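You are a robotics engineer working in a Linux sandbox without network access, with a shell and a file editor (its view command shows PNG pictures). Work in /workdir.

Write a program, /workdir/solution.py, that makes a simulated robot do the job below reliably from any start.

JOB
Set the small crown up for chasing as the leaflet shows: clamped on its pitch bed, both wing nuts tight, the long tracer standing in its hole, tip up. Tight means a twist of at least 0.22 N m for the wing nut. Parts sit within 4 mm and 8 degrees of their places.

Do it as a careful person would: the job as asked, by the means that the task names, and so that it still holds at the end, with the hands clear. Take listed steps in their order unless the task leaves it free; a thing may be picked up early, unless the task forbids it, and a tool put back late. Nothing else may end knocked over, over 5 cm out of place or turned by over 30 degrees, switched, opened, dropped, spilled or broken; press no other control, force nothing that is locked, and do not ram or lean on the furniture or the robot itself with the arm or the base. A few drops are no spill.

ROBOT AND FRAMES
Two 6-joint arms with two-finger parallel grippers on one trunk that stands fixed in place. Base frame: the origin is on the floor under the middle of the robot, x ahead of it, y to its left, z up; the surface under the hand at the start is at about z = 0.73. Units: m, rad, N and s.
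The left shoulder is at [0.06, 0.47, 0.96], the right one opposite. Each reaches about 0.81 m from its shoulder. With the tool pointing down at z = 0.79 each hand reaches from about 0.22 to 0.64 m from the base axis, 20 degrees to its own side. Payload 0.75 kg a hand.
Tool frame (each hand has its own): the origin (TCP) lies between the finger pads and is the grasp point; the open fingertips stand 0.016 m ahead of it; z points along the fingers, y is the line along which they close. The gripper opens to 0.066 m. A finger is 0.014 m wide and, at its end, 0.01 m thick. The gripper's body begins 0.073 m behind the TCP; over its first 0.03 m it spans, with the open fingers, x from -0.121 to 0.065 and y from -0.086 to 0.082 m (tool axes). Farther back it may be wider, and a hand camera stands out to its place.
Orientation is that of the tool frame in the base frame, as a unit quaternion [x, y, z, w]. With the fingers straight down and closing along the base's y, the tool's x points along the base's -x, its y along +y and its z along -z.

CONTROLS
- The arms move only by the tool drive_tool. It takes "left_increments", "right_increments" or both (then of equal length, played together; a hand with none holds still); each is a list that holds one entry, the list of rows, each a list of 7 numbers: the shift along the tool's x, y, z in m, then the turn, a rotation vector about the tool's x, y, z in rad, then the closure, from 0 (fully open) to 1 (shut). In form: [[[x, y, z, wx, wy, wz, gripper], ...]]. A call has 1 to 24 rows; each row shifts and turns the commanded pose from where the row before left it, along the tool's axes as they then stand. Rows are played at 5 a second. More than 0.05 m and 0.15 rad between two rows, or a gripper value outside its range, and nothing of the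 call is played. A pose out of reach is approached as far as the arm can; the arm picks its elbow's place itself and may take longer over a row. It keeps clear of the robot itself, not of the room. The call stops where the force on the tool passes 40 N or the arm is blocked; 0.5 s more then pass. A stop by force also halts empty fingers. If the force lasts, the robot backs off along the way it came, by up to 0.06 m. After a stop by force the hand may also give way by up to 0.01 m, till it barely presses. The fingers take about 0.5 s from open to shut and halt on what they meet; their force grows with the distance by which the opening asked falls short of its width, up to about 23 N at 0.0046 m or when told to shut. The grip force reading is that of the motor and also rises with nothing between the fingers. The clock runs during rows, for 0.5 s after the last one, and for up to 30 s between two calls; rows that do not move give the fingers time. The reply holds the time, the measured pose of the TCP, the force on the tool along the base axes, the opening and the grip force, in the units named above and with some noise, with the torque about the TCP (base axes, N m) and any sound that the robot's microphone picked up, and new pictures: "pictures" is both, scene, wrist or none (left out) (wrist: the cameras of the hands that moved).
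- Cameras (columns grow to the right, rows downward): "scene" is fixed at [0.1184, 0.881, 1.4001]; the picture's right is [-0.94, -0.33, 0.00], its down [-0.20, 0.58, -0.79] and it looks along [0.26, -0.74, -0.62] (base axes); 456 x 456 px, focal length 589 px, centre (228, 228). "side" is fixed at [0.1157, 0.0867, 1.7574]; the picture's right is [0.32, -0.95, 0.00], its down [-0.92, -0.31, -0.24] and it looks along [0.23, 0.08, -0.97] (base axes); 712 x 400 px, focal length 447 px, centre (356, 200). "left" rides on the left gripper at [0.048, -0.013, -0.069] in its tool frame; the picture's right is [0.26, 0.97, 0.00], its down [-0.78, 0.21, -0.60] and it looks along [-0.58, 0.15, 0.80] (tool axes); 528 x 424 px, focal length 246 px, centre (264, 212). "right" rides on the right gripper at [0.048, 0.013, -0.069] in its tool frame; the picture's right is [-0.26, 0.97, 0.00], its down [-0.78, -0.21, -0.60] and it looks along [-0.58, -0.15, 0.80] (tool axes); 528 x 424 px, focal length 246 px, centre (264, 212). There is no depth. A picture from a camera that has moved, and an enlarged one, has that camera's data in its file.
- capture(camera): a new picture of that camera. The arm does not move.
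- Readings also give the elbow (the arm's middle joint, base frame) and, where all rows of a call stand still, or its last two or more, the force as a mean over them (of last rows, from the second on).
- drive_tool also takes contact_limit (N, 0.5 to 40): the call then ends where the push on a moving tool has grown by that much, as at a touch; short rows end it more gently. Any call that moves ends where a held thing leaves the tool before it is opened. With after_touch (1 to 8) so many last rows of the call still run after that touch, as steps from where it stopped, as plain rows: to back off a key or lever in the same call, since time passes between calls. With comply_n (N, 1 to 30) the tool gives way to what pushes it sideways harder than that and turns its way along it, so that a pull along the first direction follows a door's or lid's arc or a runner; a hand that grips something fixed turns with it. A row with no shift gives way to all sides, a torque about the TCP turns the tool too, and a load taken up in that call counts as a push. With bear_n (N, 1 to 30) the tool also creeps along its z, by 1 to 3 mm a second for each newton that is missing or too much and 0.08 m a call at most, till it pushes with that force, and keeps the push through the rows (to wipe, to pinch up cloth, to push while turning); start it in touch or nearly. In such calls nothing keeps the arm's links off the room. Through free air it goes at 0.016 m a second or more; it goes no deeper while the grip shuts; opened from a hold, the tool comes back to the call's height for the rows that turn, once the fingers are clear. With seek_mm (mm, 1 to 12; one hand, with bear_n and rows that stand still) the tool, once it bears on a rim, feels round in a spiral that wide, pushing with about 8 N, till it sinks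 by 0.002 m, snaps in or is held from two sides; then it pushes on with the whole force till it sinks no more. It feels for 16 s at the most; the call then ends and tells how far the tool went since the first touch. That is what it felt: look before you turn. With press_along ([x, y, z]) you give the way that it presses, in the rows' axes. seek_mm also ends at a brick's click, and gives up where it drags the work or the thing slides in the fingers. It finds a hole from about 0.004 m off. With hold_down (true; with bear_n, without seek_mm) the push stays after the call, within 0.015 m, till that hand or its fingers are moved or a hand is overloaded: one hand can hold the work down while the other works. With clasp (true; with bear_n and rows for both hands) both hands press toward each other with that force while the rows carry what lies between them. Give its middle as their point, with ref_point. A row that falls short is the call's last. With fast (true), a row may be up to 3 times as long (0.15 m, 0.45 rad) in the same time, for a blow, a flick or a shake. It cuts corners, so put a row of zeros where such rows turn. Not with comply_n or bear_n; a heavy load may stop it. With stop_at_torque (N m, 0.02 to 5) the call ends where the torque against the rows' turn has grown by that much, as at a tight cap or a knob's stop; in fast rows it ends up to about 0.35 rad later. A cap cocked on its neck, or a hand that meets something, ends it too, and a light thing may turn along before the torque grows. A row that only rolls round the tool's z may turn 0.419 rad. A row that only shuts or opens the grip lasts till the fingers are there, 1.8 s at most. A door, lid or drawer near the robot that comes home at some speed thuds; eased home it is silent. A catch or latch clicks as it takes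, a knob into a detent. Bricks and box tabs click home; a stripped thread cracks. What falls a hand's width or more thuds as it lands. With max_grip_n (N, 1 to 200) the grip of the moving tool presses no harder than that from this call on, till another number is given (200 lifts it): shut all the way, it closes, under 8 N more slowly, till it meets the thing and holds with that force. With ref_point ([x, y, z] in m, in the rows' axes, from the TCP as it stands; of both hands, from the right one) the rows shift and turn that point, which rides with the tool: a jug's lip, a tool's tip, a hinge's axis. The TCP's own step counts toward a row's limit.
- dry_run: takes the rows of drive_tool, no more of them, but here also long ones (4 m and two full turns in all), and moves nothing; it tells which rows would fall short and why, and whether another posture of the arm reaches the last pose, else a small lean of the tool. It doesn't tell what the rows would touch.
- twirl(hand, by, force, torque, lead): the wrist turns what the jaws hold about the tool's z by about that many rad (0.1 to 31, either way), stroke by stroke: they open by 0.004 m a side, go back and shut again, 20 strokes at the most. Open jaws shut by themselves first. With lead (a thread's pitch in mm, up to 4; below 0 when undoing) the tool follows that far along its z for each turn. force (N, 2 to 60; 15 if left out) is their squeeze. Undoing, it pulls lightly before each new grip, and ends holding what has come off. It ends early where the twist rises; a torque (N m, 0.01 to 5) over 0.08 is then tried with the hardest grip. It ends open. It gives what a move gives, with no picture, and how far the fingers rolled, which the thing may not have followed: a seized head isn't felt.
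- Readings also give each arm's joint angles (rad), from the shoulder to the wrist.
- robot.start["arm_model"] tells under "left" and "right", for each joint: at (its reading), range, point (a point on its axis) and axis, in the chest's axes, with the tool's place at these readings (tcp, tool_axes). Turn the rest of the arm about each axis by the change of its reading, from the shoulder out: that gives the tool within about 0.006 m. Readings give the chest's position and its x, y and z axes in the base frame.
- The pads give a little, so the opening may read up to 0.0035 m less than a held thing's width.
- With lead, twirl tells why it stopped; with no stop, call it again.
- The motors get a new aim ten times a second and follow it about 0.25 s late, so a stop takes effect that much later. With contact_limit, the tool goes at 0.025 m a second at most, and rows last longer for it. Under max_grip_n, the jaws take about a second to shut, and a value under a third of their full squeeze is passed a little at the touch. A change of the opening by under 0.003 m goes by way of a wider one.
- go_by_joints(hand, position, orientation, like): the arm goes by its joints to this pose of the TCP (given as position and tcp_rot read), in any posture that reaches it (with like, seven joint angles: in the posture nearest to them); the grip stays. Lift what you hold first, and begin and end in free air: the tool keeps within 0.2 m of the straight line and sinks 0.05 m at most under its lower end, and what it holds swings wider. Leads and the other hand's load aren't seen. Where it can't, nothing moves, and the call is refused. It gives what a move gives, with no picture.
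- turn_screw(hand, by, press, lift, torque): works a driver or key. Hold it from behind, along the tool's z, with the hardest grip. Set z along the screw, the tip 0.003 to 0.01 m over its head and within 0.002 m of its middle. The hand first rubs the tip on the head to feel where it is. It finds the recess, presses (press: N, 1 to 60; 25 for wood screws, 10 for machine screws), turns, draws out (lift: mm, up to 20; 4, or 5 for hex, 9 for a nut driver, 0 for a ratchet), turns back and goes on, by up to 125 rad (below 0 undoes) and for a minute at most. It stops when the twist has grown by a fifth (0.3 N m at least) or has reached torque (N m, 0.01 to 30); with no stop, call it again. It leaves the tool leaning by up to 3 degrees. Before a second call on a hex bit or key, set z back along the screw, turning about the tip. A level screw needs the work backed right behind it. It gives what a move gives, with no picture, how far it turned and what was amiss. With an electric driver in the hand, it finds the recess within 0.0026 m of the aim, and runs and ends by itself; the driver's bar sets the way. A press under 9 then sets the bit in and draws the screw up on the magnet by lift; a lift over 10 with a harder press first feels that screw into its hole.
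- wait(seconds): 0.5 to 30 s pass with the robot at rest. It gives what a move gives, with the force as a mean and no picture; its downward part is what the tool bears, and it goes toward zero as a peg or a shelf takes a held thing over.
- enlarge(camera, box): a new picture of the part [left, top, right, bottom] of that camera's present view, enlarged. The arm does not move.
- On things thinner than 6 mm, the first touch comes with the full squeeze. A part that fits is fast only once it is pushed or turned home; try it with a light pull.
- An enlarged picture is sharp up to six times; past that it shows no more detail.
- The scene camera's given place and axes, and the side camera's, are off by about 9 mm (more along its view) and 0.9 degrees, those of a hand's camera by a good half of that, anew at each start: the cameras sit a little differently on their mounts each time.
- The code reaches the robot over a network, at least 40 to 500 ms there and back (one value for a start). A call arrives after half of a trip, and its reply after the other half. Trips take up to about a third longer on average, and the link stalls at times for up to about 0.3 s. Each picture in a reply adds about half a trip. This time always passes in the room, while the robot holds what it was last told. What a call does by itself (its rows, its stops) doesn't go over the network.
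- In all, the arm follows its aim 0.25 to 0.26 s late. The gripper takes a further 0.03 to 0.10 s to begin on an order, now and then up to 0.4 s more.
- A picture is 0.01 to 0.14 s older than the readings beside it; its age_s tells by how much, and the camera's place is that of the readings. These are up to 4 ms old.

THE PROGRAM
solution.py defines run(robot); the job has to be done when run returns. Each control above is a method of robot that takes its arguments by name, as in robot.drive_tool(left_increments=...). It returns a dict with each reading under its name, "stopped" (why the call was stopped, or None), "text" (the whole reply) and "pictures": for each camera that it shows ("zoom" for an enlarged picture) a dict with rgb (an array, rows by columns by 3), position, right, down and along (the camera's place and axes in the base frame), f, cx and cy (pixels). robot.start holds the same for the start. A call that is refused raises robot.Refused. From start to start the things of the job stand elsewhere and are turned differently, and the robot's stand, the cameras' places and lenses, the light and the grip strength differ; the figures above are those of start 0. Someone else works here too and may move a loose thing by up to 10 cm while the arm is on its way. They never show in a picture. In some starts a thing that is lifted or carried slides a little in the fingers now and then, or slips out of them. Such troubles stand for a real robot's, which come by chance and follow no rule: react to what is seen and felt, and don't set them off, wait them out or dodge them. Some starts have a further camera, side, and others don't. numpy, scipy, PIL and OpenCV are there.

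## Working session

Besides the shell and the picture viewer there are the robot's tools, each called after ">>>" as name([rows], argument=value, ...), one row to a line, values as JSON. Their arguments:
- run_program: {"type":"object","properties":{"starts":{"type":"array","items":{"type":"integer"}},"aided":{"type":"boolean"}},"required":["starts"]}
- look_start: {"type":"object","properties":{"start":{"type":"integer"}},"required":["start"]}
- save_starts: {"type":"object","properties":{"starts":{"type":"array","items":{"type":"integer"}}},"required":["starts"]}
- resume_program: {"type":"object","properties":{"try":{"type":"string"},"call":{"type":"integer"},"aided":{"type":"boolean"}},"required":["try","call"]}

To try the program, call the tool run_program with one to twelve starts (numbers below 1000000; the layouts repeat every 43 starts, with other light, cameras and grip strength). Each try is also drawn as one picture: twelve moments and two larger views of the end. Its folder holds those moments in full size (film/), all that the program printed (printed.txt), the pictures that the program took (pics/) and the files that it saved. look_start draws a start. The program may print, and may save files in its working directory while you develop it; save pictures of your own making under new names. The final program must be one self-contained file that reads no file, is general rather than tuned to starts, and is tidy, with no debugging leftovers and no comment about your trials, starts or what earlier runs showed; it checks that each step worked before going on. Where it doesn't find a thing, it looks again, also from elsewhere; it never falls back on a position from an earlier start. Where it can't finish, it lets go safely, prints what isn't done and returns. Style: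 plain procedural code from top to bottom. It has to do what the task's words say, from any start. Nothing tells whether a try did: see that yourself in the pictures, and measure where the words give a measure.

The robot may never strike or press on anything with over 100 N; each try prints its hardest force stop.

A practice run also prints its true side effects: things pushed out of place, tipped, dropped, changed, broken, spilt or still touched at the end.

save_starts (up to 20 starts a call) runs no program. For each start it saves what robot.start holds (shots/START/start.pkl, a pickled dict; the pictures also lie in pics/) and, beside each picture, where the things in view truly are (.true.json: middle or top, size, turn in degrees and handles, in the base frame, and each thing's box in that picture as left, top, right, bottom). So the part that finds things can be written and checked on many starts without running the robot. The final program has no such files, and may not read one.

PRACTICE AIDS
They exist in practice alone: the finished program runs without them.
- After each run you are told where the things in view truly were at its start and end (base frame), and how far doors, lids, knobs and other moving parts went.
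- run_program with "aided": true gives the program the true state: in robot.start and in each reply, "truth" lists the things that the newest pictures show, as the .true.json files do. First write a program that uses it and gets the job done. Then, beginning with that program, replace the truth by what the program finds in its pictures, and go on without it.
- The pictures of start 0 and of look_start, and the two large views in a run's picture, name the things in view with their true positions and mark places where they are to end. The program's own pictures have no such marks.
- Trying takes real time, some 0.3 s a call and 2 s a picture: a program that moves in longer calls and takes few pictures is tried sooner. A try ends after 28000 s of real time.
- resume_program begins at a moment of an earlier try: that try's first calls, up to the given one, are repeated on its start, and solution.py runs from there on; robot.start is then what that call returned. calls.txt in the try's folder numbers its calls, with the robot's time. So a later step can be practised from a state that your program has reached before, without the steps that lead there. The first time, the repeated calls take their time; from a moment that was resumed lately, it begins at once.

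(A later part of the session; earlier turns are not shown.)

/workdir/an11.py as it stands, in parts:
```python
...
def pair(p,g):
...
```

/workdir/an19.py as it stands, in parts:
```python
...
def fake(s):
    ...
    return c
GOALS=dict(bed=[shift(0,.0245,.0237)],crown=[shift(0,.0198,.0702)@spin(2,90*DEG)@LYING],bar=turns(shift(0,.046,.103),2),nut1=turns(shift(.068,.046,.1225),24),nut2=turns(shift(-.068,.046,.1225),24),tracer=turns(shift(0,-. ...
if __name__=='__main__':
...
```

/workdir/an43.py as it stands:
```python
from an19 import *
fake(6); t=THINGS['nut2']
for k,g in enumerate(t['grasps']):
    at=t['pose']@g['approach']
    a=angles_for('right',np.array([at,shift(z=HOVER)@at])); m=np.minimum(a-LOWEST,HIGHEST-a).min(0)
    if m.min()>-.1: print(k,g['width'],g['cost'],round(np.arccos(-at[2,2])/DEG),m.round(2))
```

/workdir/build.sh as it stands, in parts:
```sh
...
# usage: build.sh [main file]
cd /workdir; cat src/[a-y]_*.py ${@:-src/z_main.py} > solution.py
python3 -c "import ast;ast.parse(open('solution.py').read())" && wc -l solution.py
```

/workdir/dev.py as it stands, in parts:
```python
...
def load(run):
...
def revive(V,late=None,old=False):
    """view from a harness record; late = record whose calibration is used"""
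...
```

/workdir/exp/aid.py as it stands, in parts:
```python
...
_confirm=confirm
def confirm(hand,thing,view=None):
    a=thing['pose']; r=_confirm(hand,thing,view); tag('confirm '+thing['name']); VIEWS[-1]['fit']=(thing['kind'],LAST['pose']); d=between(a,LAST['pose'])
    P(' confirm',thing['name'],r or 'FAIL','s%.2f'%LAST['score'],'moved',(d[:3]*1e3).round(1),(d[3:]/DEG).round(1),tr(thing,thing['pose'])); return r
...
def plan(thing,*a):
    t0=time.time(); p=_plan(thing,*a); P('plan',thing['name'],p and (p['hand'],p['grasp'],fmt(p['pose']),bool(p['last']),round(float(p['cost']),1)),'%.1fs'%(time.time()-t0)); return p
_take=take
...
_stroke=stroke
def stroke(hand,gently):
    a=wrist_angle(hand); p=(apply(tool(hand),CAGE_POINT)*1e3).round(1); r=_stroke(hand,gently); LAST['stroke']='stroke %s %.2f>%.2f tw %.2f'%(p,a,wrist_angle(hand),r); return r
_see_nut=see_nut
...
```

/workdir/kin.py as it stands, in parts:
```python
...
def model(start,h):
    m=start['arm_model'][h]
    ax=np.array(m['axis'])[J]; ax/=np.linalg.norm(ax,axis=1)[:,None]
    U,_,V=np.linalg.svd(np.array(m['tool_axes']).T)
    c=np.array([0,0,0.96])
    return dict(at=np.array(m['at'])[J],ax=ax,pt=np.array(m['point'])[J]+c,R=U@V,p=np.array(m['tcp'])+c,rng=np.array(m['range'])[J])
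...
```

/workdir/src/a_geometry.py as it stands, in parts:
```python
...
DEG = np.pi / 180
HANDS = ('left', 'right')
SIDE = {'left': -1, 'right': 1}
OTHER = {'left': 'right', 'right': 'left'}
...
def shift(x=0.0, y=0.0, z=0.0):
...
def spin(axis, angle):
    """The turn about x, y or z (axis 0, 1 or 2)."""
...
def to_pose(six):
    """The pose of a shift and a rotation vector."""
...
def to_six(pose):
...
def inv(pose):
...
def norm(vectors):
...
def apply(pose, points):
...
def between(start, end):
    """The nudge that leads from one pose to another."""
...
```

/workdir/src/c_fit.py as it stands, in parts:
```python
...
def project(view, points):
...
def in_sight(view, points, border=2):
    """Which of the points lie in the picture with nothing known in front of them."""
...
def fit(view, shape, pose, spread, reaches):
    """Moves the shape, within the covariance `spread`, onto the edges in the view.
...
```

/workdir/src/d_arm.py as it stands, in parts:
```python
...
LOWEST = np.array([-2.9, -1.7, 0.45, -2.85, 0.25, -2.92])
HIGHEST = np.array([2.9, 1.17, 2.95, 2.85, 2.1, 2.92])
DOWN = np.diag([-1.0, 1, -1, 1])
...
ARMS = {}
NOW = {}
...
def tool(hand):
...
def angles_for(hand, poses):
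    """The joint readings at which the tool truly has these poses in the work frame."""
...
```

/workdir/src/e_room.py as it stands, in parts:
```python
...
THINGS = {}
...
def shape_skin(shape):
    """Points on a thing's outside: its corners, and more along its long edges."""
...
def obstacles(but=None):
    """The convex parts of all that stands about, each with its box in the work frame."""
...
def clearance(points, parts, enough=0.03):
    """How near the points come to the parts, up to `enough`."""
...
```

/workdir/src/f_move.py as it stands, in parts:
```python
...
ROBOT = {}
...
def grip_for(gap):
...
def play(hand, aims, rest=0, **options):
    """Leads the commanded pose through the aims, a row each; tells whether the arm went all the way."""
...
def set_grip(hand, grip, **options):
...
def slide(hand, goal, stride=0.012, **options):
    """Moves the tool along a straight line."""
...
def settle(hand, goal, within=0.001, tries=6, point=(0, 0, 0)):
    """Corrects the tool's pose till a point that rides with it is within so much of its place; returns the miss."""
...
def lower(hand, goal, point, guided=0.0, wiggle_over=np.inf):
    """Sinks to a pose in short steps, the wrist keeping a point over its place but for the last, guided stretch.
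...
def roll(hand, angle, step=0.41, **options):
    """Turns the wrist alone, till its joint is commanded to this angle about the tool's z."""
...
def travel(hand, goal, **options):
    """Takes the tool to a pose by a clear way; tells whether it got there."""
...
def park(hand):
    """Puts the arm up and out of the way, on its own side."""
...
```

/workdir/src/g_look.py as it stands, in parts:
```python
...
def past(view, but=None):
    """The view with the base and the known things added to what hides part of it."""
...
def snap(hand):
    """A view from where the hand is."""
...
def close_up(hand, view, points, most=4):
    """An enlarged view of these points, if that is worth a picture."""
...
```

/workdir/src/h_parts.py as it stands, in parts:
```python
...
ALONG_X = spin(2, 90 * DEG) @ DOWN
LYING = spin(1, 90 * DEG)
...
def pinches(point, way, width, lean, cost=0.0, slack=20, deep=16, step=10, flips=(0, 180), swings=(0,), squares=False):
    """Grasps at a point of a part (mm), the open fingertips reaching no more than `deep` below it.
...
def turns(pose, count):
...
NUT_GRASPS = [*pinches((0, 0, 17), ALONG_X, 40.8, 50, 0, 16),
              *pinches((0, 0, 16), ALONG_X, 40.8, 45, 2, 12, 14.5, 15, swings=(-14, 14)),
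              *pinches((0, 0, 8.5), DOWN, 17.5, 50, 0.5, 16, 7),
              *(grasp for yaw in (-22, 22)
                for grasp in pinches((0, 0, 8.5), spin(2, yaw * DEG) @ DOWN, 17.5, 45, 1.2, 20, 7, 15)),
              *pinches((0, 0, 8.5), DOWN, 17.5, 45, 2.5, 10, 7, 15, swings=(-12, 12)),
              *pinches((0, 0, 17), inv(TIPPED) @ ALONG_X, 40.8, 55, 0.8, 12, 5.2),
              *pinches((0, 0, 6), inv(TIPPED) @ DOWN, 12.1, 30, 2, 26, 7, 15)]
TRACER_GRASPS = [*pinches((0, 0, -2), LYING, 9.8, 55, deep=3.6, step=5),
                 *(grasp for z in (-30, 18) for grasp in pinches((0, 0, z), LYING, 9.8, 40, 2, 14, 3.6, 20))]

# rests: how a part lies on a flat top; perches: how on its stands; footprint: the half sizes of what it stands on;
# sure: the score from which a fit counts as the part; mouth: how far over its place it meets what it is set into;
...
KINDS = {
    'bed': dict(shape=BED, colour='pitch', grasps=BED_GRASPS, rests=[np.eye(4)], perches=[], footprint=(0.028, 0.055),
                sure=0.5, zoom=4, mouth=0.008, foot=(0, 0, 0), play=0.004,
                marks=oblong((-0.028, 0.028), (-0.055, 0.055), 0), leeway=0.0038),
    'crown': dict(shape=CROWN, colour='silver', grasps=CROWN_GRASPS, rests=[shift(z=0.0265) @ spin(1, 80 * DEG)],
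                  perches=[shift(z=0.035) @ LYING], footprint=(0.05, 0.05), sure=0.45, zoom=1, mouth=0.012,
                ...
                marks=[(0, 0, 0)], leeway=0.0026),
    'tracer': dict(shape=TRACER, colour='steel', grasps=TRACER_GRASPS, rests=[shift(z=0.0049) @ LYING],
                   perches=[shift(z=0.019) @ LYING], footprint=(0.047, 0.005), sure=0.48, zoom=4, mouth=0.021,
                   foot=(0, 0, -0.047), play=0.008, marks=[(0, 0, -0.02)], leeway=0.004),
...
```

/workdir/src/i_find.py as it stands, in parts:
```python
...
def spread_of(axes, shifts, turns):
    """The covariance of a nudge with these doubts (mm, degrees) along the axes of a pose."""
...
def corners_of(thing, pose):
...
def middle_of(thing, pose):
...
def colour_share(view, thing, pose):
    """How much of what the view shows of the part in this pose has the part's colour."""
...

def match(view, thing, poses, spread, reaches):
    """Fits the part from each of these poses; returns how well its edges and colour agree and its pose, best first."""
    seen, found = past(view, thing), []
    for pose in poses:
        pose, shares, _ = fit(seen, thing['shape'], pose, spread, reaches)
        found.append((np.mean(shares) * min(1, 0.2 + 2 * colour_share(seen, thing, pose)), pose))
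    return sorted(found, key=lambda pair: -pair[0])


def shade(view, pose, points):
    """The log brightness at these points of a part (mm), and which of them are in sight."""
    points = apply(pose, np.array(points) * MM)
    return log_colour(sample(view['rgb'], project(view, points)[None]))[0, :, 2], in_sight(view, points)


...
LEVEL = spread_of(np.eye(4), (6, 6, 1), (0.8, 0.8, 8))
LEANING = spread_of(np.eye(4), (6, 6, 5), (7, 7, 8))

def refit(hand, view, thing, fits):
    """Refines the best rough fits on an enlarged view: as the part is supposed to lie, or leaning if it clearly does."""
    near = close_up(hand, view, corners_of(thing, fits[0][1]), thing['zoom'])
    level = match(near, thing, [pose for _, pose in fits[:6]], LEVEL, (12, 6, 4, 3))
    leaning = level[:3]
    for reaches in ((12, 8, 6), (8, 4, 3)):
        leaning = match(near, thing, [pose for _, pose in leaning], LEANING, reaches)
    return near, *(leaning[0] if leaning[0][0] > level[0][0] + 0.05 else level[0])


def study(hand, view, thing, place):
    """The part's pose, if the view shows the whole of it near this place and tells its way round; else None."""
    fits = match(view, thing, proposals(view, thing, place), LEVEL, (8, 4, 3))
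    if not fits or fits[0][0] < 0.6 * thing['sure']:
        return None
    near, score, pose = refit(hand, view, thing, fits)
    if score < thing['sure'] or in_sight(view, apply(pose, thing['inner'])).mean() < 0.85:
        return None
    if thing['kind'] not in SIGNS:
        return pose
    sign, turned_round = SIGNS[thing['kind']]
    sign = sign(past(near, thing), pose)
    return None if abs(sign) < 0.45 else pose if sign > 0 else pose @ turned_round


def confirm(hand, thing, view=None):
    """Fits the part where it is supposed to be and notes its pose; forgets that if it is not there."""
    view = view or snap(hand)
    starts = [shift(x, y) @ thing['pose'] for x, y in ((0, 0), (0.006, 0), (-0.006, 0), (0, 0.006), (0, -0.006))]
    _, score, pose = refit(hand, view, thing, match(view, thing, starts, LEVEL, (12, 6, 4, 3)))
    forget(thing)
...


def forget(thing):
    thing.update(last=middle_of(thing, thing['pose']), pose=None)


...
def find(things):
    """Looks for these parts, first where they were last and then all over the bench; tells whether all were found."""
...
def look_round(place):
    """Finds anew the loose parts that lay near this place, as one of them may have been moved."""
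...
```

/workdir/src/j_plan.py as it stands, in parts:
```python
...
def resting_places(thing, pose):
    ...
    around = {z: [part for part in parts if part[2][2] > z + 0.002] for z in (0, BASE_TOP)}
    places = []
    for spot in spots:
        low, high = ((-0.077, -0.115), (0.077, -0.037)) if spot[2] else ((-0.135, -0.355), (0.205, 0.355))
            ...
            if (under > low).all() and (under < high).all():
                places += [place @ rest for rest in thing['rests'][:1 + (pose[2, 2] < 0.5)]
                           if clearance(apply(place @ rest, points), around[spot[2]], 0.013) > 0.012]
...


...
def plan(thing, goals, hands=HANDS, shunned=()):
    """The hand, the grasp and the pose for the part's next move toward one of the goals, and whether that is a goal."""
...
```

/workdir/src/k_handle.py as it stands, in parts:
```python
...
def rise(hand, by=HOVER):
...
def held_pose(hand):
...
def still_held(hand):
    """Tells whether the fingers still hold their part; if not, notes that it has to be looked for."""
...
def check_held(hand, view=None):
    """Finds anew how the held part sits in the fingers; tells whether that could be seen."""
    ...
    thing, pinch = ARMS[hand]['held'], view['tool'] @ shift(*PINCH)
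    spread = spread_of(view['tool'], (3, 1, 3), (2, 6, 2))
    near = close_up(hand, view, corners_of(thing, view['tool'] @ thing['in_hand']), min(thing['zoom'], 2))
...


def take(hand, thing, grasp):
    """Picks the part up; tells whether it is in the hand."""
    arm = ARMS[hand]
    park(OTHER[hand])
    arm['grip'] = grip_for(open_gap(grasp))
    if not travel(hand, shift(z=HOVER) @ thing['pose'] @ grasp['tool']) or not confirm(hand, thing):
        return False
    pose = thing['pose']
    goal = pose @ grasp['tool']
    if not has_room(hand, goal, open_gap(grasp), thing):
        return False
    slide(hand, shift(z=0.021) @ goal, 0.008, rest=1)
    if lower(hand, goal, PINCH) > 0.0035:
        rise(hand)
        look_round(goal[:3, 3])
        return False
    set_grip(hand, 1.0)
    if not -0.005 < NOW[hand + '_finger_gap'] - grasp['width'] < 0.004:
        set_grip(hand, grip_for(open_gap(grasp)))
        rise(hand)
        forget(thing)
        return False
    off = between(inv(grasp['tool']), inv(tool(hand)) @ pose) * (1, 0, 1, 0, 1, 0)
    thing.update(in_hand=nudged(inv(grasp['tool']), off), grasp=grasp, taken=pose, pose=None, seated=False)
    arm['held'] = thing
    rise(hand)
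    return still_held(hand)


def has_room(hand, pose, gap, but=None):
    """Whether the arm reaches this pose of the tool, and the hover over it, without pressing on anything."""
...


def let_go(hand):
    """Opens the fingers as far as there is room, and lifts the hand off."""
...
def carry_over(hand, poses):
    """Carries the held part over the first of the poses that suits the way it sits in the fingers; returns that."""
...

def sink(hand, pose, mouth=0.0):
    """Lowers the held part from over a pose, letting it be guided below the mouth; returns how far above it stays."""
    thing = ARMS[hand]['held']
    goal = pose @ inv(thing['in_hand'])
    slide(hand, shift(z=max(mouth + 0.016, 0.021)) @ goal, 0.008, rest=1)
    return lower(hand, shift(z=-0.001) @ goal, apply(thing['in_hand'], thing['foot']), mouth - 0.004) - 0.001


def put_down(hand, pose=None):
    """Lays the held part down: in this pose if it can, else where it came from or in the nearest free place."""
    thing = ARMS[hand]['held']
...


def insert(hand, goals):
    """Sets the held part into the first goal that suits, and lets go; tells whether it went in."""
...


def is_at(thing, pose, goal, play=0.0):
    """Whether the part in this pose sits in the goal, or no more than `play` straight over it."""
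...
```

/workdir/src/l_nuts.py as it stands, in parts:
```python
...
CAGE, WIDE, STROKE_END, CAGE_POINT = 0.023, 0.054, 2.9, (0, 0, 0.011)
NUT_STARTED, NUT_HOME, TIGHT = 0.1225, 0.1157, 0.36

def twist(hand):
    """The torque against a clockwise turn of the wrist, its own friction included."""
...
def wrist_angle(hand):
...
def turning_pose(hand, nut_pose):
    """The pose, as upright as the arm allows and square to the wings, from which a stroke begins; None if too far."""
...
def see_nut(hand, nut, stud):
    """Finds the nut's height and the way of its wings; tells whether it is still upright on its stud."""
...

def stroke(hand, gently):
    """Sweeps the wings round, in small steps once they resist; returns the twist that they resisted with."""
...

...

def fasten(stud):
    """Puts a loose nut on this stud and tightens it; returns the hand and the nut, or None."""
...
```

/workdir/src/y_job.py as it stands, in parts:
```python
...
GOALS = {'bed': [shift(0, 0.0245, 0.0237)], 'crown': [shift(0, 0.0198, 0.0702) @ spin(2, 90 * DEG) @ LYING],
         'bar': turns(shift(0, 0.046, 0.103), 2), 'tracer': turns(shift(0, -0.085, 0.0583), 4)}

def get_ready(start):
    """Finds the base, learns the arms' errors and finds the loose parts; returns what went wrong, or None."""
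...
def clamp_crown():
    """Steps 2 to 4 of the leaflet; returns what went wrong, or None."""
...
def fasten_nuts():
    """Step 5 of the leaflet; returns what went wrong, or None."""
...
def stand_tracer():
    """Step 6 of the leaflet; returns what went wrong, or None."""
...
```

```bash
cd /workdir && python3 - <<'EOF'
import pickle
st=pickle.load(open('shots/6/start.pkl','rb'))
m=st['arm_model']['right']
print(m if not isinstance(m,dict) else {k:(v if k!='joints' else [(j['at'],j['range']) for j in v]) for k,v in m.items()})
def sub(path, old, new):
    s=open(path).read(); assert s.count(old)==1, (path, old, s.count(old)); open(path,'w').write(s.replace(old,new))
sub('src/h_parts.py',"""              *pinches((0, 0, 16), ALONG_X, 40.8, 45, 2, 12, 14.5, 15, swings=(-14, 14)),
""","")
sub('src/h_parts.py',"""              *pinches((0, 0, 8.5), DOWN, 17.5, 45, 2.5, 10, 7, 15, swings=(-12, 12)),
""","""              *(grasp for x in (-15.5, 15.5) for grasp in
                pinches((x, 0, 17), DOWN, 3.8, 45, 2.5, 12, 15, 15, swings=(-35, -18, 18, 35), squares=True)),
""")
sub('src/h_parts.py',"""12.1, 30, 2, 26, 7, 15)]""","""12.1, 45, 2, 26, 7, 15)]""")
sub('src/h_parts.py',"""for grasp in pinches((0, 0, z), LYING, 9.8, 40, 2, 14, 3.6, 20))]""","""for grasp in pinches((0, 0, z), LYING, 9.8, 40, 2, 14, 3.6, 20)),
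                 *pinches((0, 0, -2), LYING, 9.8, 40, 3, 10, 3.6, 20, swings=(-12, 12), squares=True)]""")
EOF
(time python3 an19.py 6 36) 2>&1 | cut -c1-200
```

```text
{'at': [0.88593, 0.18117, 0.0, 1.41808, 0.0007, 1.56504, 0.88122], 'range': [[-3.05433, 3.05433], [-1.81514, 1.22173], [0.0, 0.0], [0.03491, 3.10669], [-3.05433, 3.05433], [-1.8326, 2.19911], [-3.05433, 3.05433]], 'point': [[0.06, -0.47, -0.048], [0.06, -0.47, 0.0], [0.06, -0.47, 0.0], [0.1312, -0.3828, 0.2844], [0.2577, -0.2279, 0.2787], [0.3209, -0.1505, 0.2758], [0.3194, -0.1523, 0.1711]], 'axis': [[0.0, 0.0, 1.0], [-0.7746, 0.6325, 0.0], [0.0, 0.0, 0.0], [-0.7746, 0.6325, 0.0], [0.6323, 0.7742, -0.0285], [-0.7745, 0.6325, 0.0006], [-0.0149, -0.0172, -0.9997]], 'slides': [False, False, False, False, False, False, False], 'tcp': [0.318, -0.1539, 0.0761], 'tool_axes': [[-0.9999, -0.0039, 0.0142], [-0.0041, 0.9998, -0.0172], [-0.0141, -0.0172, -0.9998]]}
6 [0.417, 0.052]
   bed  | l w55 l10>10 c3.4 0.1s
   crown  | l w57 l10>10 c3.8 0.1s
   bar  | r w24 l0>0 c6.0 @[-30, -70, 35] | l w24 l0>0 c3.0 2.4s
   nut1  | r w17 l0>0 c6.7 @[-60, -70, 32] | l w40 l10>10 c3.1 8.4s
   nut2  NONE 7.6s
   tracer  | r w9 l0>0 c9.2 @[-90, -300, 5] | r w9 l40>50 c5.9 2.6s
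36 [0.367, 0.002]
   bed  | l w55 l10>10 c3.5 0.2s
   crown  | l w57 l10>10 c3.8 0.1s
   bar  | r w24 l10>10 c3.2 0.0s
   nut1  | r w40 l20>20 c3.8 0.1s
   nut2  | r w3 l15>15 c7.2 11.9s
   tracer  | r w9 l0>0 c9.2 @[-30, -85, 37] | r w9 l40>50 c5.9 3.1s

real	0m38.227s
user	0m32.140s
sys	0m2.252s
```

```bash
cd /workdir && sed -i 's/HIGHEST = np.array(\[2.9, 1.17,/HIGHEST = np.array([2.9, 1.22,/' src/d_arm.py && python3 an43.py; python3 an41.py 6 nut2 | cut -c1-170 | head;  python3 an19.py 6 | cut -c1-200
```

```text
0 0.040799999999999996 0 50 [ 2.33 -0.06  0.15  1.99  0.49  1.68]
1 0.040799999999999996 0 50 [ 2.33 -0.06  0.15  1.99  0.49  0.96]
72 0.0038 2.5 55 [ 2.09  0.14  0.62  1.51 -0.01  0.9 ]
73 0.0038 2.5 55 [ 2.09  0.14  0.62  1.51 -0.01  1.56]
74 0.0038 2.5 48 [ 2.01 -0.01  0.24  2.02  0.47  1.4 ]
75 0.0038 2.5 48 [ 2.01 -0.01  0.24  2.02  0.47  1.24]
80 0.0038 2.5 45 [2.14 0.13 0.5  2.7  0.08 1.95]
81 0.0038 2.5 45 [2.14 0.13 0.5  2.7  0.08 0.72]
88 0.0038 2.5 38 [2.2  0.05 0.27 2.58 0.38 2.18]
89 0.0038 2.5 38 [2.2  0.05 0.27 2.58 0.38 0.48]
128 0.0038 2.5 55 [ 2.14  0.08  0.49  1.82 -0.02  1.24]
129 0.0038 2.5 55 [ 2.14  0.08  0.49  1.82 -0.02  1.26]
136 0.0038 2.5 45 [2.19 0.05 0.33 2.81 0.16 2.09]
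137 0.0038 2.5 45 [2.19 0.05 0.33 2.81 0.16 0.6 ]
22 w17 lean 50 [2.2 inf] room inf [('ROOM0', 1.5), ('BASE0', -10.7), ('BASE1', 1.7), ('thing', 1.4)]
23 w17 lean 50 [2.2 inf] room inf [('ROOM0', -19.0), ('ROOM1', -4.0), ('BASE0', -11.7), ('BASE1', -4.0), ('thing', 1.4), ('thing', -13.7), ('thing', -2.7), ('thing', -9.8
44 w17 lean 45 [ 2. inf] room inf [('ROOM0', 1.5), ('ROOM5', 0.4), ('BASE0', -4.2), ('thing', -1.8), ('thing', -0.5), ('thing', -0.5)]
78 w3 lean 54 [2.4 inf] room inf [('ROOM0', 2.0), ('ROOM5', -3.6), ('BASE0', -5.3), ('BASE7', 0.5), ('BASE9', -0.0), ('thing', -3.6), ('thing', -4.1), ('thing', 3.0), ('t
79 w3 lean 54 [2.4 inf] room inf [('ROOM0', -24.1), ('ROOM1', -9.1), ('ROOM5', -3.6), ('BASE0', -11.7), ('BASE1', -3.9), ('BASE7', -2.1), ('BASE8', -3.6), ('BASE9', -0.0)
80 w3 lean 44 [inf 1.9] room inf [('ROOM0', 2.0), ('BASE0', -4.5)]
81 w3 lean 44 [inf 1.9] room inf [('ROOM0', 2.0), ('BASE0', -11.0), ('thing', 1.8)]
84 w3 lean 34 [ 1. inf] room inf [('thing', 2.2)]
85 w3 lean 34 [1.7 inf] room inf [('ROOM5', -0.4), ('BASE0', -2.9), ('BASE8', -4.6), ('BASE9', 1.8), ('thing', -4.9), ('thing', -0.7), ('thing', -7.8), ('thing', -7.2), (
86 w3 lean 44 [1.5 inf] room inf [('ROOM0', 2.0), ('thing', -0.2)]
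6 [0.417, 0.052]
   bed  | l w55 l10>10 c3.4 0.2s
   crown  | l w57 l10>10 c3.8 0.1s
   bar  | r w24 l0>0 c6.0 @[-30, -70, 35] | l w24 l0>0 c3.0 2.6s
   nut1  | r w17 l0>0 c6.7 @[-60, -70, 32] | l w40 l10>10 c3.1 9.5s
   nut2  | r w3 l15>15 c7.6 7.4s
   tracer  | r w9 l0>0 c9.2 @[-90, -300, 5] | r w9 l40>50 c5.9 2.4s
```

```bash
cd /workdir && cat > an44.py <<'EOF'
"""random displacements: an44.py seed n"""
from an19 import *
rng=np.random.default_rng(int(sys.argv[1]))
for it in range(int(sys.argv[2])):
    s=int(rng.integers(43)); c=fake(s); name=rng.choice(['bed','crown','bar','nut1','nut2','nut2s','tracer']); side=name=='nut2s'; name=name.rstrip('s')
    for n,g in GOALS.items():
        if n==name: break
        THINGS[n]['pose']=g[0]
    t=THINGS[name]; P0=t['pose']; parts=[p for p in obstacles(t) if p[2][2]>.002]
    for k in range(200):
        a=rng.uniform(0,7); d=rng.uniform(.03,.1); xy=middle_of(t,P0)[:2]+d*np.array([np.cos(a),np.sin(a)])
        yaw=np.arctan2(P0[1,0],P0[0,0])+rng.uniform(-.5,.5) if name not in('tracer','crown') else rng.uniform(0,7)
        P=shift(*xy)@spin(2,yaw)@t['rests'][int(side)]
        if -.14<xy[0]<.21 and abs(xy[1])<.36 and clearance(apply(P,shape_skin(t['shape'])),parts)>.004: break
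    else: continue
    t['pose']=P; t0=time.time(); p=plan(t,GOALS[name])
    print(s,name+'s'*side,(xy*1e3).round(),round(yaw/DEG),'NONE' if p is None else '%s w%d own%.1f c%.1f'%(p['hand'],t['grasps'][p['grasp']]['width']*1e3,t['grasps'][p['grasp']]['cost'],p['cost']),'%.0fs'%(time.time()-t0),flush=True)
EOF
(OMP_NUM_THREADS=1 python3 an19.py $(seq 0 42) > plan_a.txt 2>&1 &) ; (OMP_NUM_THREADS=1 python3 an44.py 1 160 > plan_b.txt 2>&1 &) ; sleep 1; echo started
```

```text
started
```

```bash
cd /workdir && ls pics | head -60; ls runs | head -20; ls runs/001*/pics | head -30
```

```text
a.png
b.png
fr.png
m.png
m0.png
m1.png
004_start0
005_start3
006_start3
007_start3
008_start3
009_start0
009_start16
009_start23
009_start9
010_start3
010_start9
011_start3
011_start5
012_start3
012_start42
013_start3
014_start42
015_start42
016_start42
017_start3ls: cannot access 'runs/001*/pics': No such file or directory
```

```bash
cd /workdir && python3 - <<'EOF'
from dev import *
best=[]
for run in ('032_start42','032_start3','032_start0'):
    L,V=load(run)
    for v in V:
        if v['f']<300:
            w=revive(v); P=np.array([(.24,-.15,0),(.24,.2,0),(.34,.2,.2),(.34,-.15,.2)]); px=project(w,P)
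            if in_sight(w,P).all(): best.append((cv2.contourArea(px.astype(np.float32)),run,v['n']))
print(sorted(best)[-5:])
import glob,json
for f in glob.glob('shots/3/pics/*.true.json'):
    for t in json.load(open(f))['things']:
        if t['name'] in('leaflet','long tracer'): print(f,t)
EOF
```

```text
[(3851.6204837924743, '032_start3', 0), (3963.8212324221895, '032_start42', 0), (23002.94902511523, '032_start3', 373)]
shots/3/pics/000_side.true.json {'name': 'long tracer', 'centre': [0.55, -0.233, 0.764], 'size': [0.01, 0.01, 0.095], 'yaw': -90.0, 'tilt': 90, 'foot_top_z': [0.759, 0.769], 'box': [214, 170, 241, 206]}
shots/3/pics/000_scene.true.json {'name': 'long tracer', 'centre': [0.55, -0.233, 0.764], 'size': [0.01, 0.01, 0.095], 'yaw': -90.0, 'tilt': 90, 'foot_top_z': [0.759, 0.769], 'box': [232, 192, 249, 205]}
shots/3/pics/000_right.true.json {'name': 'long tracer', 'centre': [0.55, -0.233, 0.764], 'size': [0.01, 0.01, 0.095], 'yaw': -90.0, 'tilt': 90, 'foot_top_z': [0.759, 0.769], 'box': [263, 196, 281, 236]}
shots/3/pics/000_left.true.json {'name': 'long tracer', 'centre': [0.55, -0.233, 0.764], 'size': [0.01, 0.01, 0.095], 'yaw': -90.0, 'tilt': 90, 'foot_top_z': [0.759, 0.769]}
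```

```bash
cd /workdir && cat > solution.py <<'EOF'
import cv2
def run(robot):
    for k,box in enumerate(([400,25,530,125],[450,65,520,120],[365,45,435,100])):
        r=robot.enlarge(camera='side',box=box)
        cv2.imwrite(f'z{k}.png',r['pictures']['zoom']['rgb'][...,::-1])
EOF
```

```text
(no output)
```

>>> run_program(starts=[0], aided=true)

```text
start 0: the program ran to its end; ended at 0 s after 3 calls; force stops 0; side effects: none; picture: runs/035_start0/film.png
truly, at the start (base frame, m): pitch bed middle [0.523, 0.241, 0.76], turned -58.0 degrees; small pitch-filled crown middle [0.327, 0.447, 0.78], turned 0.0 degrees; clamp bar middle [0.496, 0.005, 0.756], turned -126.0 degrees; long tracer middle [0.5, -0.083, 0.764], turned -90.0 degrees; wing nut middle [0.328, -0.031, 0.756], turned -20.0 degrees; wing nut middle [0.585, -0.097, 0.756], turned 4.0 degrees; chasing clamp middle [0.367, 0.202, 0.807], turned -90.0 degrees; grey work board middle [0.402, 0.202, 0.747], turned -90.0 degrees
truly, at the end (base frame, m): pitch bed middle [0.523, 0.241, 0.76], turned -58.0 degrees; small pitch-filled crown middle [0.327, 0.447, 0.78], turned 0.0 degrees; clamp bar middle [0.496, 0.005, 0.756], turned -126.0 degrees; long tracer middle [0.5, -0.083, 0.764], turned -90.0 degrees; wing nut middle [0.328, -0.031, 0.756], turned -20.0 degrees; wing nut middle [0.585, -0.097, 0.756], turned 4.0 degrees; chasing clamp middle [0.367, 0.202, 0.807], turned -90.0 degrees; grey work board middle [0.402, 0.202, 0.747], turned -90.0 degrees
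```

```bash
cd /workdir && python3 -c "
import cv2,numpy as np
ims=[cv2.imread(f'runs/035_start0/z{k}.png') for k in range(3)]
print([i.shape for i in ims])
ims=[cv2.resize(i,None,fx=600/i.shape[0],fy=600/i.shape[0],interpolation=cv2.INTER_CUBIC) for i in ims[:2]]
cv2.imwrite('pics/a.png',np.hstack(ims))"
```

```text
[(400, 712, 3), (400, 712, 3), (400, 712, 3)]
```

View /workdir/pics/a.png

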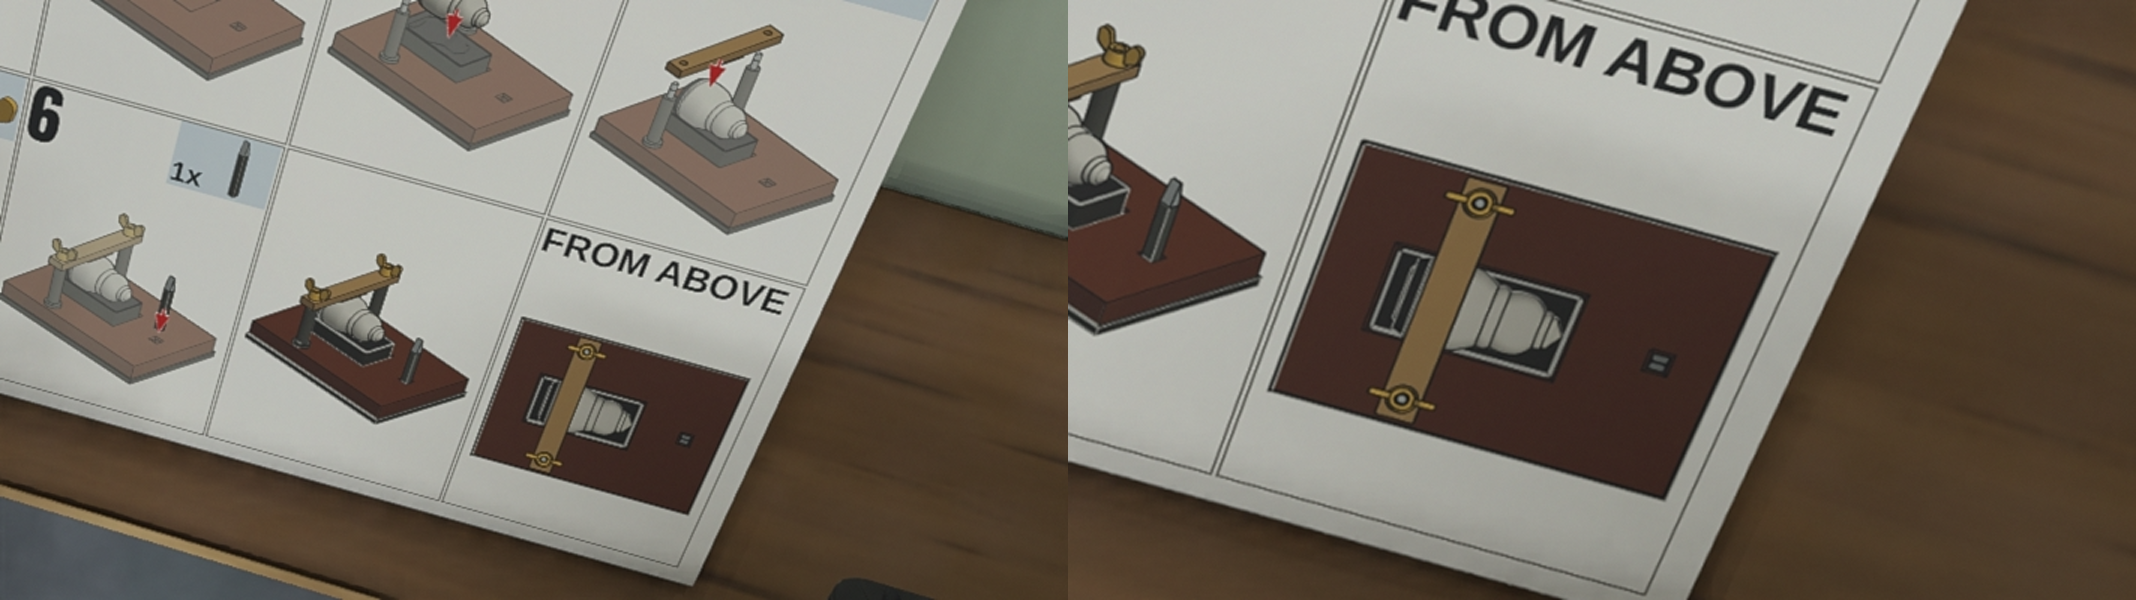

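```bash
cd /workdir && python3 - <<'EOF'
def sub(path, old, new):
    s=open(path).read(); assert s.count(old)==1, (path, old, s.count(old)); open(path,'w').write(s.replace(old,new))
def cut(path, start, end, new):
    s=open(path).read(); a=s.index(start); b=s.index(end,a+1) if end else len(s); open(path,'w').write(s[:a]+new+s[b:])
cut('src/i_find.py','def match(','def shade(','''def match(view, thing, poses, spread, reaches):
    """Fits the part from each of these poses; returns how well it agrees with the view and its pose, best first.

    Colour counts only for a part that lies loose: on the clamp or in the fingers, metal mirrors what is near.
    """
    seen, found = past(view, thing), []
    loose = not thing['seated'] and all(arm['held'] is not thing for arm in ARMS.values())
    for pose in poses:
        pose, shares, _ = fit(seen, thing['shape'], pose, spread, reaches)
        found.append((np.mean(shares) * (min(1, 0.2 + 2 * colour_share(seen, thing, pose)) if loose else 1), pose))
    return sorted(found, key=lambda pair: -pair[0])


''')
cut('src/i_find.py','def refit(','def study(','''def refit(hand, view, thing, fits):
    """Refines the best rough fits on an enlarged view: as the part is supposed to lie, or leaning if it clearly does.

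    A nut on its side rocks onto either wing; its pose is given with the wings level, as it is to be gripped.
    """
    near = close_up(hand, view, corners_of(thing, fits[0][1]), thing['zoom'])
    level = match(near, thing, [pose for _, pose in fits[:6]], LEVEL, (12, 6, 4, 3))
    leaning = level[:3]
    for reaches in ((12, 8, 6), (8, 4, 3)):
        leaning = match(near, thing, [pose for _, pose in leaning], LEANING, reaches)
    margin = 0.05 if thing['kind'] == 'bar' or level[0][0] < 0.55 else 0.15
    score, pose = leaning[0] if leaning[0][0] > level[0][0] + margin else level[0]
    if thing['kind'] == 'nut' and abs(pose[2, 2]) < 0.5:
        pose = pose @ spin(2, -np.arctan2(pose[2, 0], pose[2, 1]))
    return near, score, pose


''')
cut('src/i_find.py','def confirm(','def forget(','''def confirm(hand, thing, others=()):
    """Fits the part where it is supposed to be, or in one of the other poses; forgets its pose if it is not there."""
    view = snap(hand)
    starts = [shift(x, y) @ thing['pose'] for x, y in ((0, 0), (0.006, 0), (-0.006, 0), (0, 0.006), (0, -0.006))]
    _, score, pose = refit(hand, view, thing, match(view, thing, [*starts, *others], LEVEL, (12, 6, 4, 3)))
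    if score > 0.85 * thing['sure']:
        thing['pose'] = pose
    else:
        forget(thing)
    return thing['pose'] is not None


''')
sub('src/i_find.py',"thing.update(last=middle_of(thing, thing['pose']), pose=None)","thing.update(last=middle_of(thing, thing['pose']), pose=None, seated=False)")

p='src/k_handle.py'
sub(p,"spread = spread_of(view['tool'], (3, 1, 3), (2, 6, 2))","spread = spread_of(view['tool'], (3, 1, 3), (5, 6, 6) if thing['kind'] == 'nut' else (2, 6, 2))")
cut(p,'def take(','def has_room(','''def take(hand, thing, grasp):
    """Picks the part up; tells whether it is in the hand."""
    arm = ARMS[hand]
    park(OTHER[hand])
    arm['grip'] = grip_for(grasp['gap'])
    if not travel(hand, shift(z=HOVER) @ thing['pose'] @ grasp['approach']) or not confirm(hand, thing):
        return False
    goal = thing['pose'] @ grasp['approach']
    if not has_room(hand, goal, grasp['gap'], thing):
        return False
    slide(hand, shift(z=0.021) @ goal, 0.008, rest=1)
    if lower(hand, goal, PINCH) > 0.0035:
        rise(hand)
        look_round(goal[:3, 3])
        return False
    set_grip(hand, 1.0)
    if not max(grasp['width'] - 0.005, 0.001) < NOW[hand + '_finger_gap'] < grasp['width'] + 0.004:
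        set_grip(hand, grip_for(grasp['gap']))
        rise(hand)
        forget(thing)
        return False
    off = to_pose(to_six(inv(tool(hand)) @ goal) * (1, 0, 1, 0, 1, 0))
    thing.update(in_hand=off @ inv(grasp['tool']), grasp=grasp, taken=thing['pose'], pose=None, seated=False)
    arm['held'] = thing
    rise(hand)
    return still_held(hand)


''')
cut(p,'def sink(','def put_down(','''def sink(hand, pose, mouth=0.0):
    """Lowers the held part from over a pose, letting it be guided below the mouth; returns how far above it stays."""
    thing = ARMS[hand]['held']
    goal = pose @ inv(thing['in_hand'])
    slide(hand, shift(z=max(mouth + 0.016, 0.021)) @ goal, 0.008, rest=1)
    return lower(hand, shift(z=-0.001) @ goal, apply(thing['in_hand'], thing['foot']), mouth - 0.004,
                 thing['play'] + 0.0015 if mouth else np.inf) - 0.001


''')
cut(p,'def insert(',None,'''def is_at(thing, pose, goal, play=0.003):
    """Whether the part in this pose sits in the goal, or no more than `play` straight over it."""
    off = apply(pose, thing['marks']) - apply(goal, thing['marks'])
    return norm(off[:, :2]).max() < thing['leeway'] and -0.004 < off[:, 2].min() and off[:, 2].max() < play


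def is_seated(hand, thing, goals):
    """Looks from where the hand is whether the part sits in the first of the goals, or in another one."""
    thing.update(pose=goals[0], seated=True)
    thing['seated'] = confirm(hand, thing, goals[1:]) and any(is_at(thing, thing['pose'], goal) for goal in goals)
    return thing['seated']


def insert(hand, goals):
    """Sets the held part into the first goal that suits, and lets go; tells whether it is seen to sit there."""
    thing = ARMS[hand]['held']
    for x, y in ((0, 0), (0, 0), (1, 0), (-1, 0), (0, 1), (0, -1)):
        pose = carry_over(hand, goals)
        if pose is None:
            break
        left = sink(hand, shift(x * 0.0012, y * 0.0012) @ pose, thing['mouth'])
        check_held(hand)
        if still_held(hand) and is_at(thing, held_pose(hand), pose, thing['play']):
            let_go(hand)
            return is_seated(hand, thing, [pose, *goals])
        rise(hand, HOVER - left)
    if still_held(hand) or norm(thing['last'] - middle_of(thing, goals[0]) * (1, 1, 0)) > 0.035:
        return False
    set_grip(hand, 0.0)
    return is_seated(hand, thing, goals)


def seat(thing, goals, hands=HANDS):
    """Brings the part into one of its goals by as many moves as it takes; returns the hand that did it, or None."""
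    shunned = []
    for _ in range(14):
        if not find([thing]):
            return None
        move = plan(thing, goals, hands, shunned)
        if move is None:
            look_round(middle_of(thing, thing['pose']))
            move = thing['pose'] is not None and plan(thing, goals, hands, shunned)
            if not move:
                return None
        hand, lay = move['hand'], thing['pose']
        if not take(hand, thing, thing['grasps'][move['grasp']]):
            if thing['pose'] is not None and norm(between(lay, thing['pose'])[:3]) < 0.005:
                shunned.append((hand, move['grasp']))
        elif not (check_held(hand) and move['last']):
            if still_held(hand):
                put_down(hand, None if move['last'] else move['pose'])
        elif insert(hand, sorted(goals, key=lambda goal: norm(between(goal, move['pose'])))):
            return hand
        elif still_held(hand):
            shunned.append((hand, move['grasp']))
            put_down(hand)
    return None
''')
p='src/l_nuts.py'
sub(p,'0.1225, 0.1157, 0.36','0.1225, 0.1146, 0.46')
cut(p,'def stroke(','def fasten(','''def stroke(hand):
    """Sweeps the wings round, in small steps once they resist; returns the twist that they resisted with."""
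    set_grip(hand, grip_for(CAGE))
    roll(hand, wrist_angle(hand) + 0.35)
    free = twist(hand)
    for _ in range(30):
        if twist(hand) - free >= TIGHT or wrist_angle(hand) > STROKE_END - 0.1:
            break
        if twist(hand) - free < 0.12:
            roll(hand, STROKE_END, 0.17, stop_at_torque=0.18)
        if twist(hand) - free < TIGHT and wrist_angle(hand) < STROKE_END - 0.1:
            play(hand, [ARMS[hand]['aim'] @ spin(2, 0.08)] if twist(hand) - free < 0.12 else
                 [ARMS[hand]['aim'] @ spin(2, 0.08)], rest=1)
    resisted = twist(hand) - free
    if resisted > 0.15:
        roll(hand, wrist_angle(hand) - 0.15)
    set_grip(hand, grip_for(WIDE))
    return resisted


def tighten(hand, nut, stud):
    """Turns the nut down its stud till it is tight; tells whether it is."""
    park(OTHER[hand])
    ARMS[hand]['grip'] = grip_for(WIDE)
    if not travel(hand, shift(z=HOVER) @ turning_pose(hand, nut['pose'])) or not see_nut(hand, nut, stud):
        return False
    slide(hand, shift(z=0.021) @ turning_pose(hand, nut['pose']), 0.008, rest=1)
    lower(hand, turning_pose(hand, nut['pose']), CAGE_POINT)
    tight = False
    for _ in range(24):
        resisted = stroke(hand)
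        roll(hand, wrist_angle(hand) - 3.9 if wrist_angle(hand) > 1.3 else -2.6)
        if not see_nut(hand, nut, stud):
            break
        if resisted >= TIGHT:
            tight = abs(nut['pose'][2, 3] - NUT_HOME) < 0.002
            break
        pose = turning_pose(hand, nut['pose'])
        angle = SIDE[hand] * angles_for(hand, pose)[5]
        if abs(angle - wrist_angle(hand)) > 0.1:
            roll(hand, angle)
        settle(hand, pose @ spin(2, wrist_angle(hand) - angle), 0.002, 2, CAGE_POINT)
    rise(hand)
    return tight


''')
EOF
grep -n "stroke\|STOP" runs/032_start18/printed.txt | cut -c1-150 | head -20; cat plan_b.txt | grep -c . ; grep NONE plan_b.txt; grep -c NONE plan_a.txt; grep -c '^[0-9]' plan_a.txt
```

```text
73:#288    stroke [ 67.9  44.2 131. ] 0.18>2.74 tw 0.11 see True s0.75 [ 68.6  46.  122.3] [ -0.1   0.4 106.4] T[0.  0.  0.2] y-74.0 t0
74:#338    stroke [ 68.   44.6 134.9] -1.01>2.86 tw 0.07 see True s0.75 [ 68.8  46.  121.4] [ -0.3   0.5 111.4] T[0.  0.  0.3] y112.0 t0
75:#346    stroke [ 69.1  45.8 133.1] -1.04>2.89 tw 0.01 see True s0.76 [ 68.8  46.2 121. ] [ -0.1   0.3 108.2] T[ 0.  0. -0.] y-72.0 t0
76:#352    stroke [ 67.2  47.3 131. ] -0.99>2.89 tw 0.08 see True s0.74 [ 68.7  46.2 120.3] [ -0.3   0.4 107.6] T[0.  0.  0.3] y108.0 t0
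77:#358    stroke [ 68.6  47.7 132.5] -1.00>2.89 tw 0.00 see True s0.76 [ 68.6  46.1 119.7] [ -0.    0.3 107.6] T[ 0.   0.  -0.4] y-72.0 t0
78:#365    stroke [ 67.7  45.4 130.8] -1.01>2.89 tw 0.01 see True s0.74 [ 68.8  45.9 119.1] [ -0.2   0.3 103.2] T[0. 0. 0.] y103.0 t0
79:#373    stroke [ 69.4  46.9 133.1] -1.01>2.89 tw 0.03 see True s0.76 [ 68.9  46.  118.2] [ -0.1   0.3 108. ] T[0.  0.  0.1] y-72.0 t0
80:#380    stroke [ 67.8  45.1 128.1] -1.01>2.89 tw 0.01 see True s0.72 [ 68.9  46.  117.5] [  0.1   0.5 110.1] T[ 0.   0.  -0.6] y110.0 t0
81:#388    stroke [ 70.8  45.8 129.8] -0.99>2.89 tw 0.06 see True s0.74 [ 68.8  45.9 116.9] [ -0.    0.5 109.4] T[ 0.   0.  -0.2] y-70.0 t0
82:#395    stroke [ 68.4  45.4 130.6] -1.01>2.89 tw 0.07 see True s0.72 [ 68.7  46.  116.3] [ -0.1   0.2 105.5] T[0.  0.  0.2] y106.0 t0
83:#402    stroke [ 67.1  45.3 128.3] -1.02>2.89 tw 0.06 see True s0.72 [ 68.8  46.  115.7] [ -0.3  -0.1 107.2] T[ 0.   0.  -0.3] y-73.0 t0
84:#410    stroke [ 67.8  45.  131.4] -1.01>2.72 tw 0.10 see True s0.74 [ 68.7  45.8 115.2] [ -0.1   0.2 111.5] T[0.  0.  0.1] y112.0 t0
85:  [442 drive_tool] STOP stopped in row 1 (right hand): the held thing left the tool; the commanded pose is now the measured one
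86:#445    stroke [ 68.   47.3 129.5] -1.19>1.24 tw 0.40 see True s0.71 [ 68.   45.9 114.4] [-0.1  0.2 24.5] T[ 0.   0.  -0.7] y25.0 t0
55
23 nut2s [ 205. -256.] -93 NONE 18s
10 nut2s [196. -80.] 155 NONE 14s
37 nut2s [ 187. -326.] 162 NONE 16s
0
0
```

```bash
cd /workdir && cat > ed.py <<'EOF'
def sub(path, old, new):
    s=open(path).read(); assert s.count(old)==1, (path, old, s.count(old)); open(path,'w').write(s.replace(old,new))
def cut(path, start, end, new):
    s=open(path).read(); a=s.index(start); b=s.index(end,a+1) if end else len(s); open(path,'w').write(s[:a]+new+s[b:])
EOF
python3 - <<'EOF'
from ed import *
p='src/l_nuts.py'
cut(p,"    for _ in range(30):\n        if twist","    resisted = twist","""    roll(hand, STROKE_END, 0.17, stop_at_torque=0.18)
    while twist(hand) - free < TIGHT and wrist_angle(hand) < STROKE_END - 0.1:
        if not play(hand, [ARMS[hand]['aim'] @ spin(2, 0.08)], rest=1):
            break
""")
sub(p,"NUT_HOME) < 0.002","NUT_HOME) < 0.0015")
p='src/h_parts.py'
cut(p,"TRACER_GRASPS = ","# rests: how","""TRACER_GRASPS = [grasp for way in (LYING, spin(2, -90 * DEG) @ LYING) for grasp in (
    *pinches((0, 0, -2), way, 9.8, 55, deep=3.6, step=5),
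    *pinches((0, 0, -30), way, 9.8, 40, 2, 14, 3.6, 20),
    *pinches((0, 0, 18), way, 9.8, 40, 2, 14, 3.6, 20),
    *pinches((0, 0, -2), way, 9.8, 40, 3, 10, 3.6, 20, swings=(-12, 12), squares=True))]

""")
sub(p,"""rests=[shift(z=0.0049) @ LYING],
                   perches""","""rests=turns(shift(z=0.0049) @ LYING, 4)[:2],
                   perches""")
p='src/j_plan.py'
sub(p,"""    places = []
    for spot in spots:""","""    rests = [rest for k, rest in enumerate(thing['rests']) if k == 0 or rest[2, :3] @ pose[2, :3] > 0.7]
    places = []
    for spot in spots:""")
sub(p,"for rest in thing['rests'][:1 + (pose[2, 2] < 0.5)]","for rest in rests")
sub('src/y_job.py',"turns(shift(0, -0.085, 0.0583), 4)","turns(shift(0, -0.085, 0.0583), 2)")
open('src/y_job.py','a').write('')
open('src/z_main.py','w').write('''

def run(robot):
    ROBOT['robot'] = robot
    try:
        fault = get_ready(robot.start) or clamp_crown() or fasten_nuts() or stand_tracer()
    except robot.Refused as refusal:
        fault = f'a call was refused ({refusal})'
    for hand in HANDS:
        if still_held(hand):
            put_down(hand)
        park(hand)
    print(f'Not finished: {fault}.' if fault else 'The crown is set up for chasing.')
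''')
sub('an19.py',"turns(shift(0,-.085,.059),4)","turns(shift(0,-.085,.059),2)")
s=open('exp/aid.py').read()
s=s.replace("def confirm(hand,thing,view=None):\n    a=thing['pose']; r=_confirm(hand,thing,view)","def confirm(hand,thing,*o):\n    a=thing['pose']; r=_confirm(hand,thing,*o)")
s=s.replace("def stroke(hand,gently):","def stroke(hand):").replace("_stroke(hand,gently)","_stroke(hand)")
s=s.replace("(p['hand'],p['grasp'],","(p['hand'],'g%d w%d'%(p['grasp'],thing['grasps'][p['grasp']]['width']*1e3),")
s+='''_wiggle=wiggle
def wiggle(hand):
    z=tool(hand)[2,3]; _wiggle(hand); P('   wiggle sank %.1f'%((z-tool(hand)[2,3])*1e3),NOW[hand+'_force'])
'''
open('exp/aid.py','w').write(s)
s=open('exp/harness.py').read()
s=s.replace("def run(robot):\n    ROBOT['robot'] = robot\n","_print = print; OUT = []\ndef print(*a):\n    if not OUT: OUT.append(open('dev.txt', 'w', buffering=1))\n    _print(*a, file=OUT[0])\n    if str(a[0]).startswith(('RESULT', 'Traceback')): _print(*a)\ndef run(robot):\n    ROBOT['robot'] = robot\n")
open('exp/harness.py','w').write(s)
EOF
python3 - <<'EOF'
import os; os.chdir('/workdir')
from dev import *
for r in KINDS['tracer']['rests']:
    print([round(float(-(r@g['tool'])[2,2]),2) for g in KINDS['tracer']['grasps']][::12])
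EOF
python3 an19.py 0 16 23 35 | grep -v 'bed\|crown\|bar\|nut' | cut -c1-200
```

```text
[0.57, 0.91, 1.0, 0.82, 0.94, 1.0, 0.94, 0.77, 0.0, 0.0, 0.0, 0.0, 0.0, 0.0, 0.0]
[-0.0, 0.0, 0.0, 0.0, 0.0, 0.0, 0.0, 0.0, 0.87, 1.0, 0.87, 0.77, 0.94, 0.94, 0.77]
0 [0.367, 0.202]
   tracer  | r w9 l5>5 c9.5 @[-90, -210, 5] | l w9 l50>40 c6.1 6.5s
16 [0.467, 0.102]
   tracer  | r w9 l10>10 c9.4 @[-120, -300, 5] | r w9 l40>50 c5.9 4.6s
23 [0.367, -0.098]
   tracer  | r w9 l0>0 c9.3 @[-30, -85, 37] | r w9 l45>45 c6.0 4.8s
35 [0.417, -0.098]
   tracer  | r w9 l0>0 c9.2 @[-30, -85, 37] | r w9 l40>50 c5.9 3.4s
```

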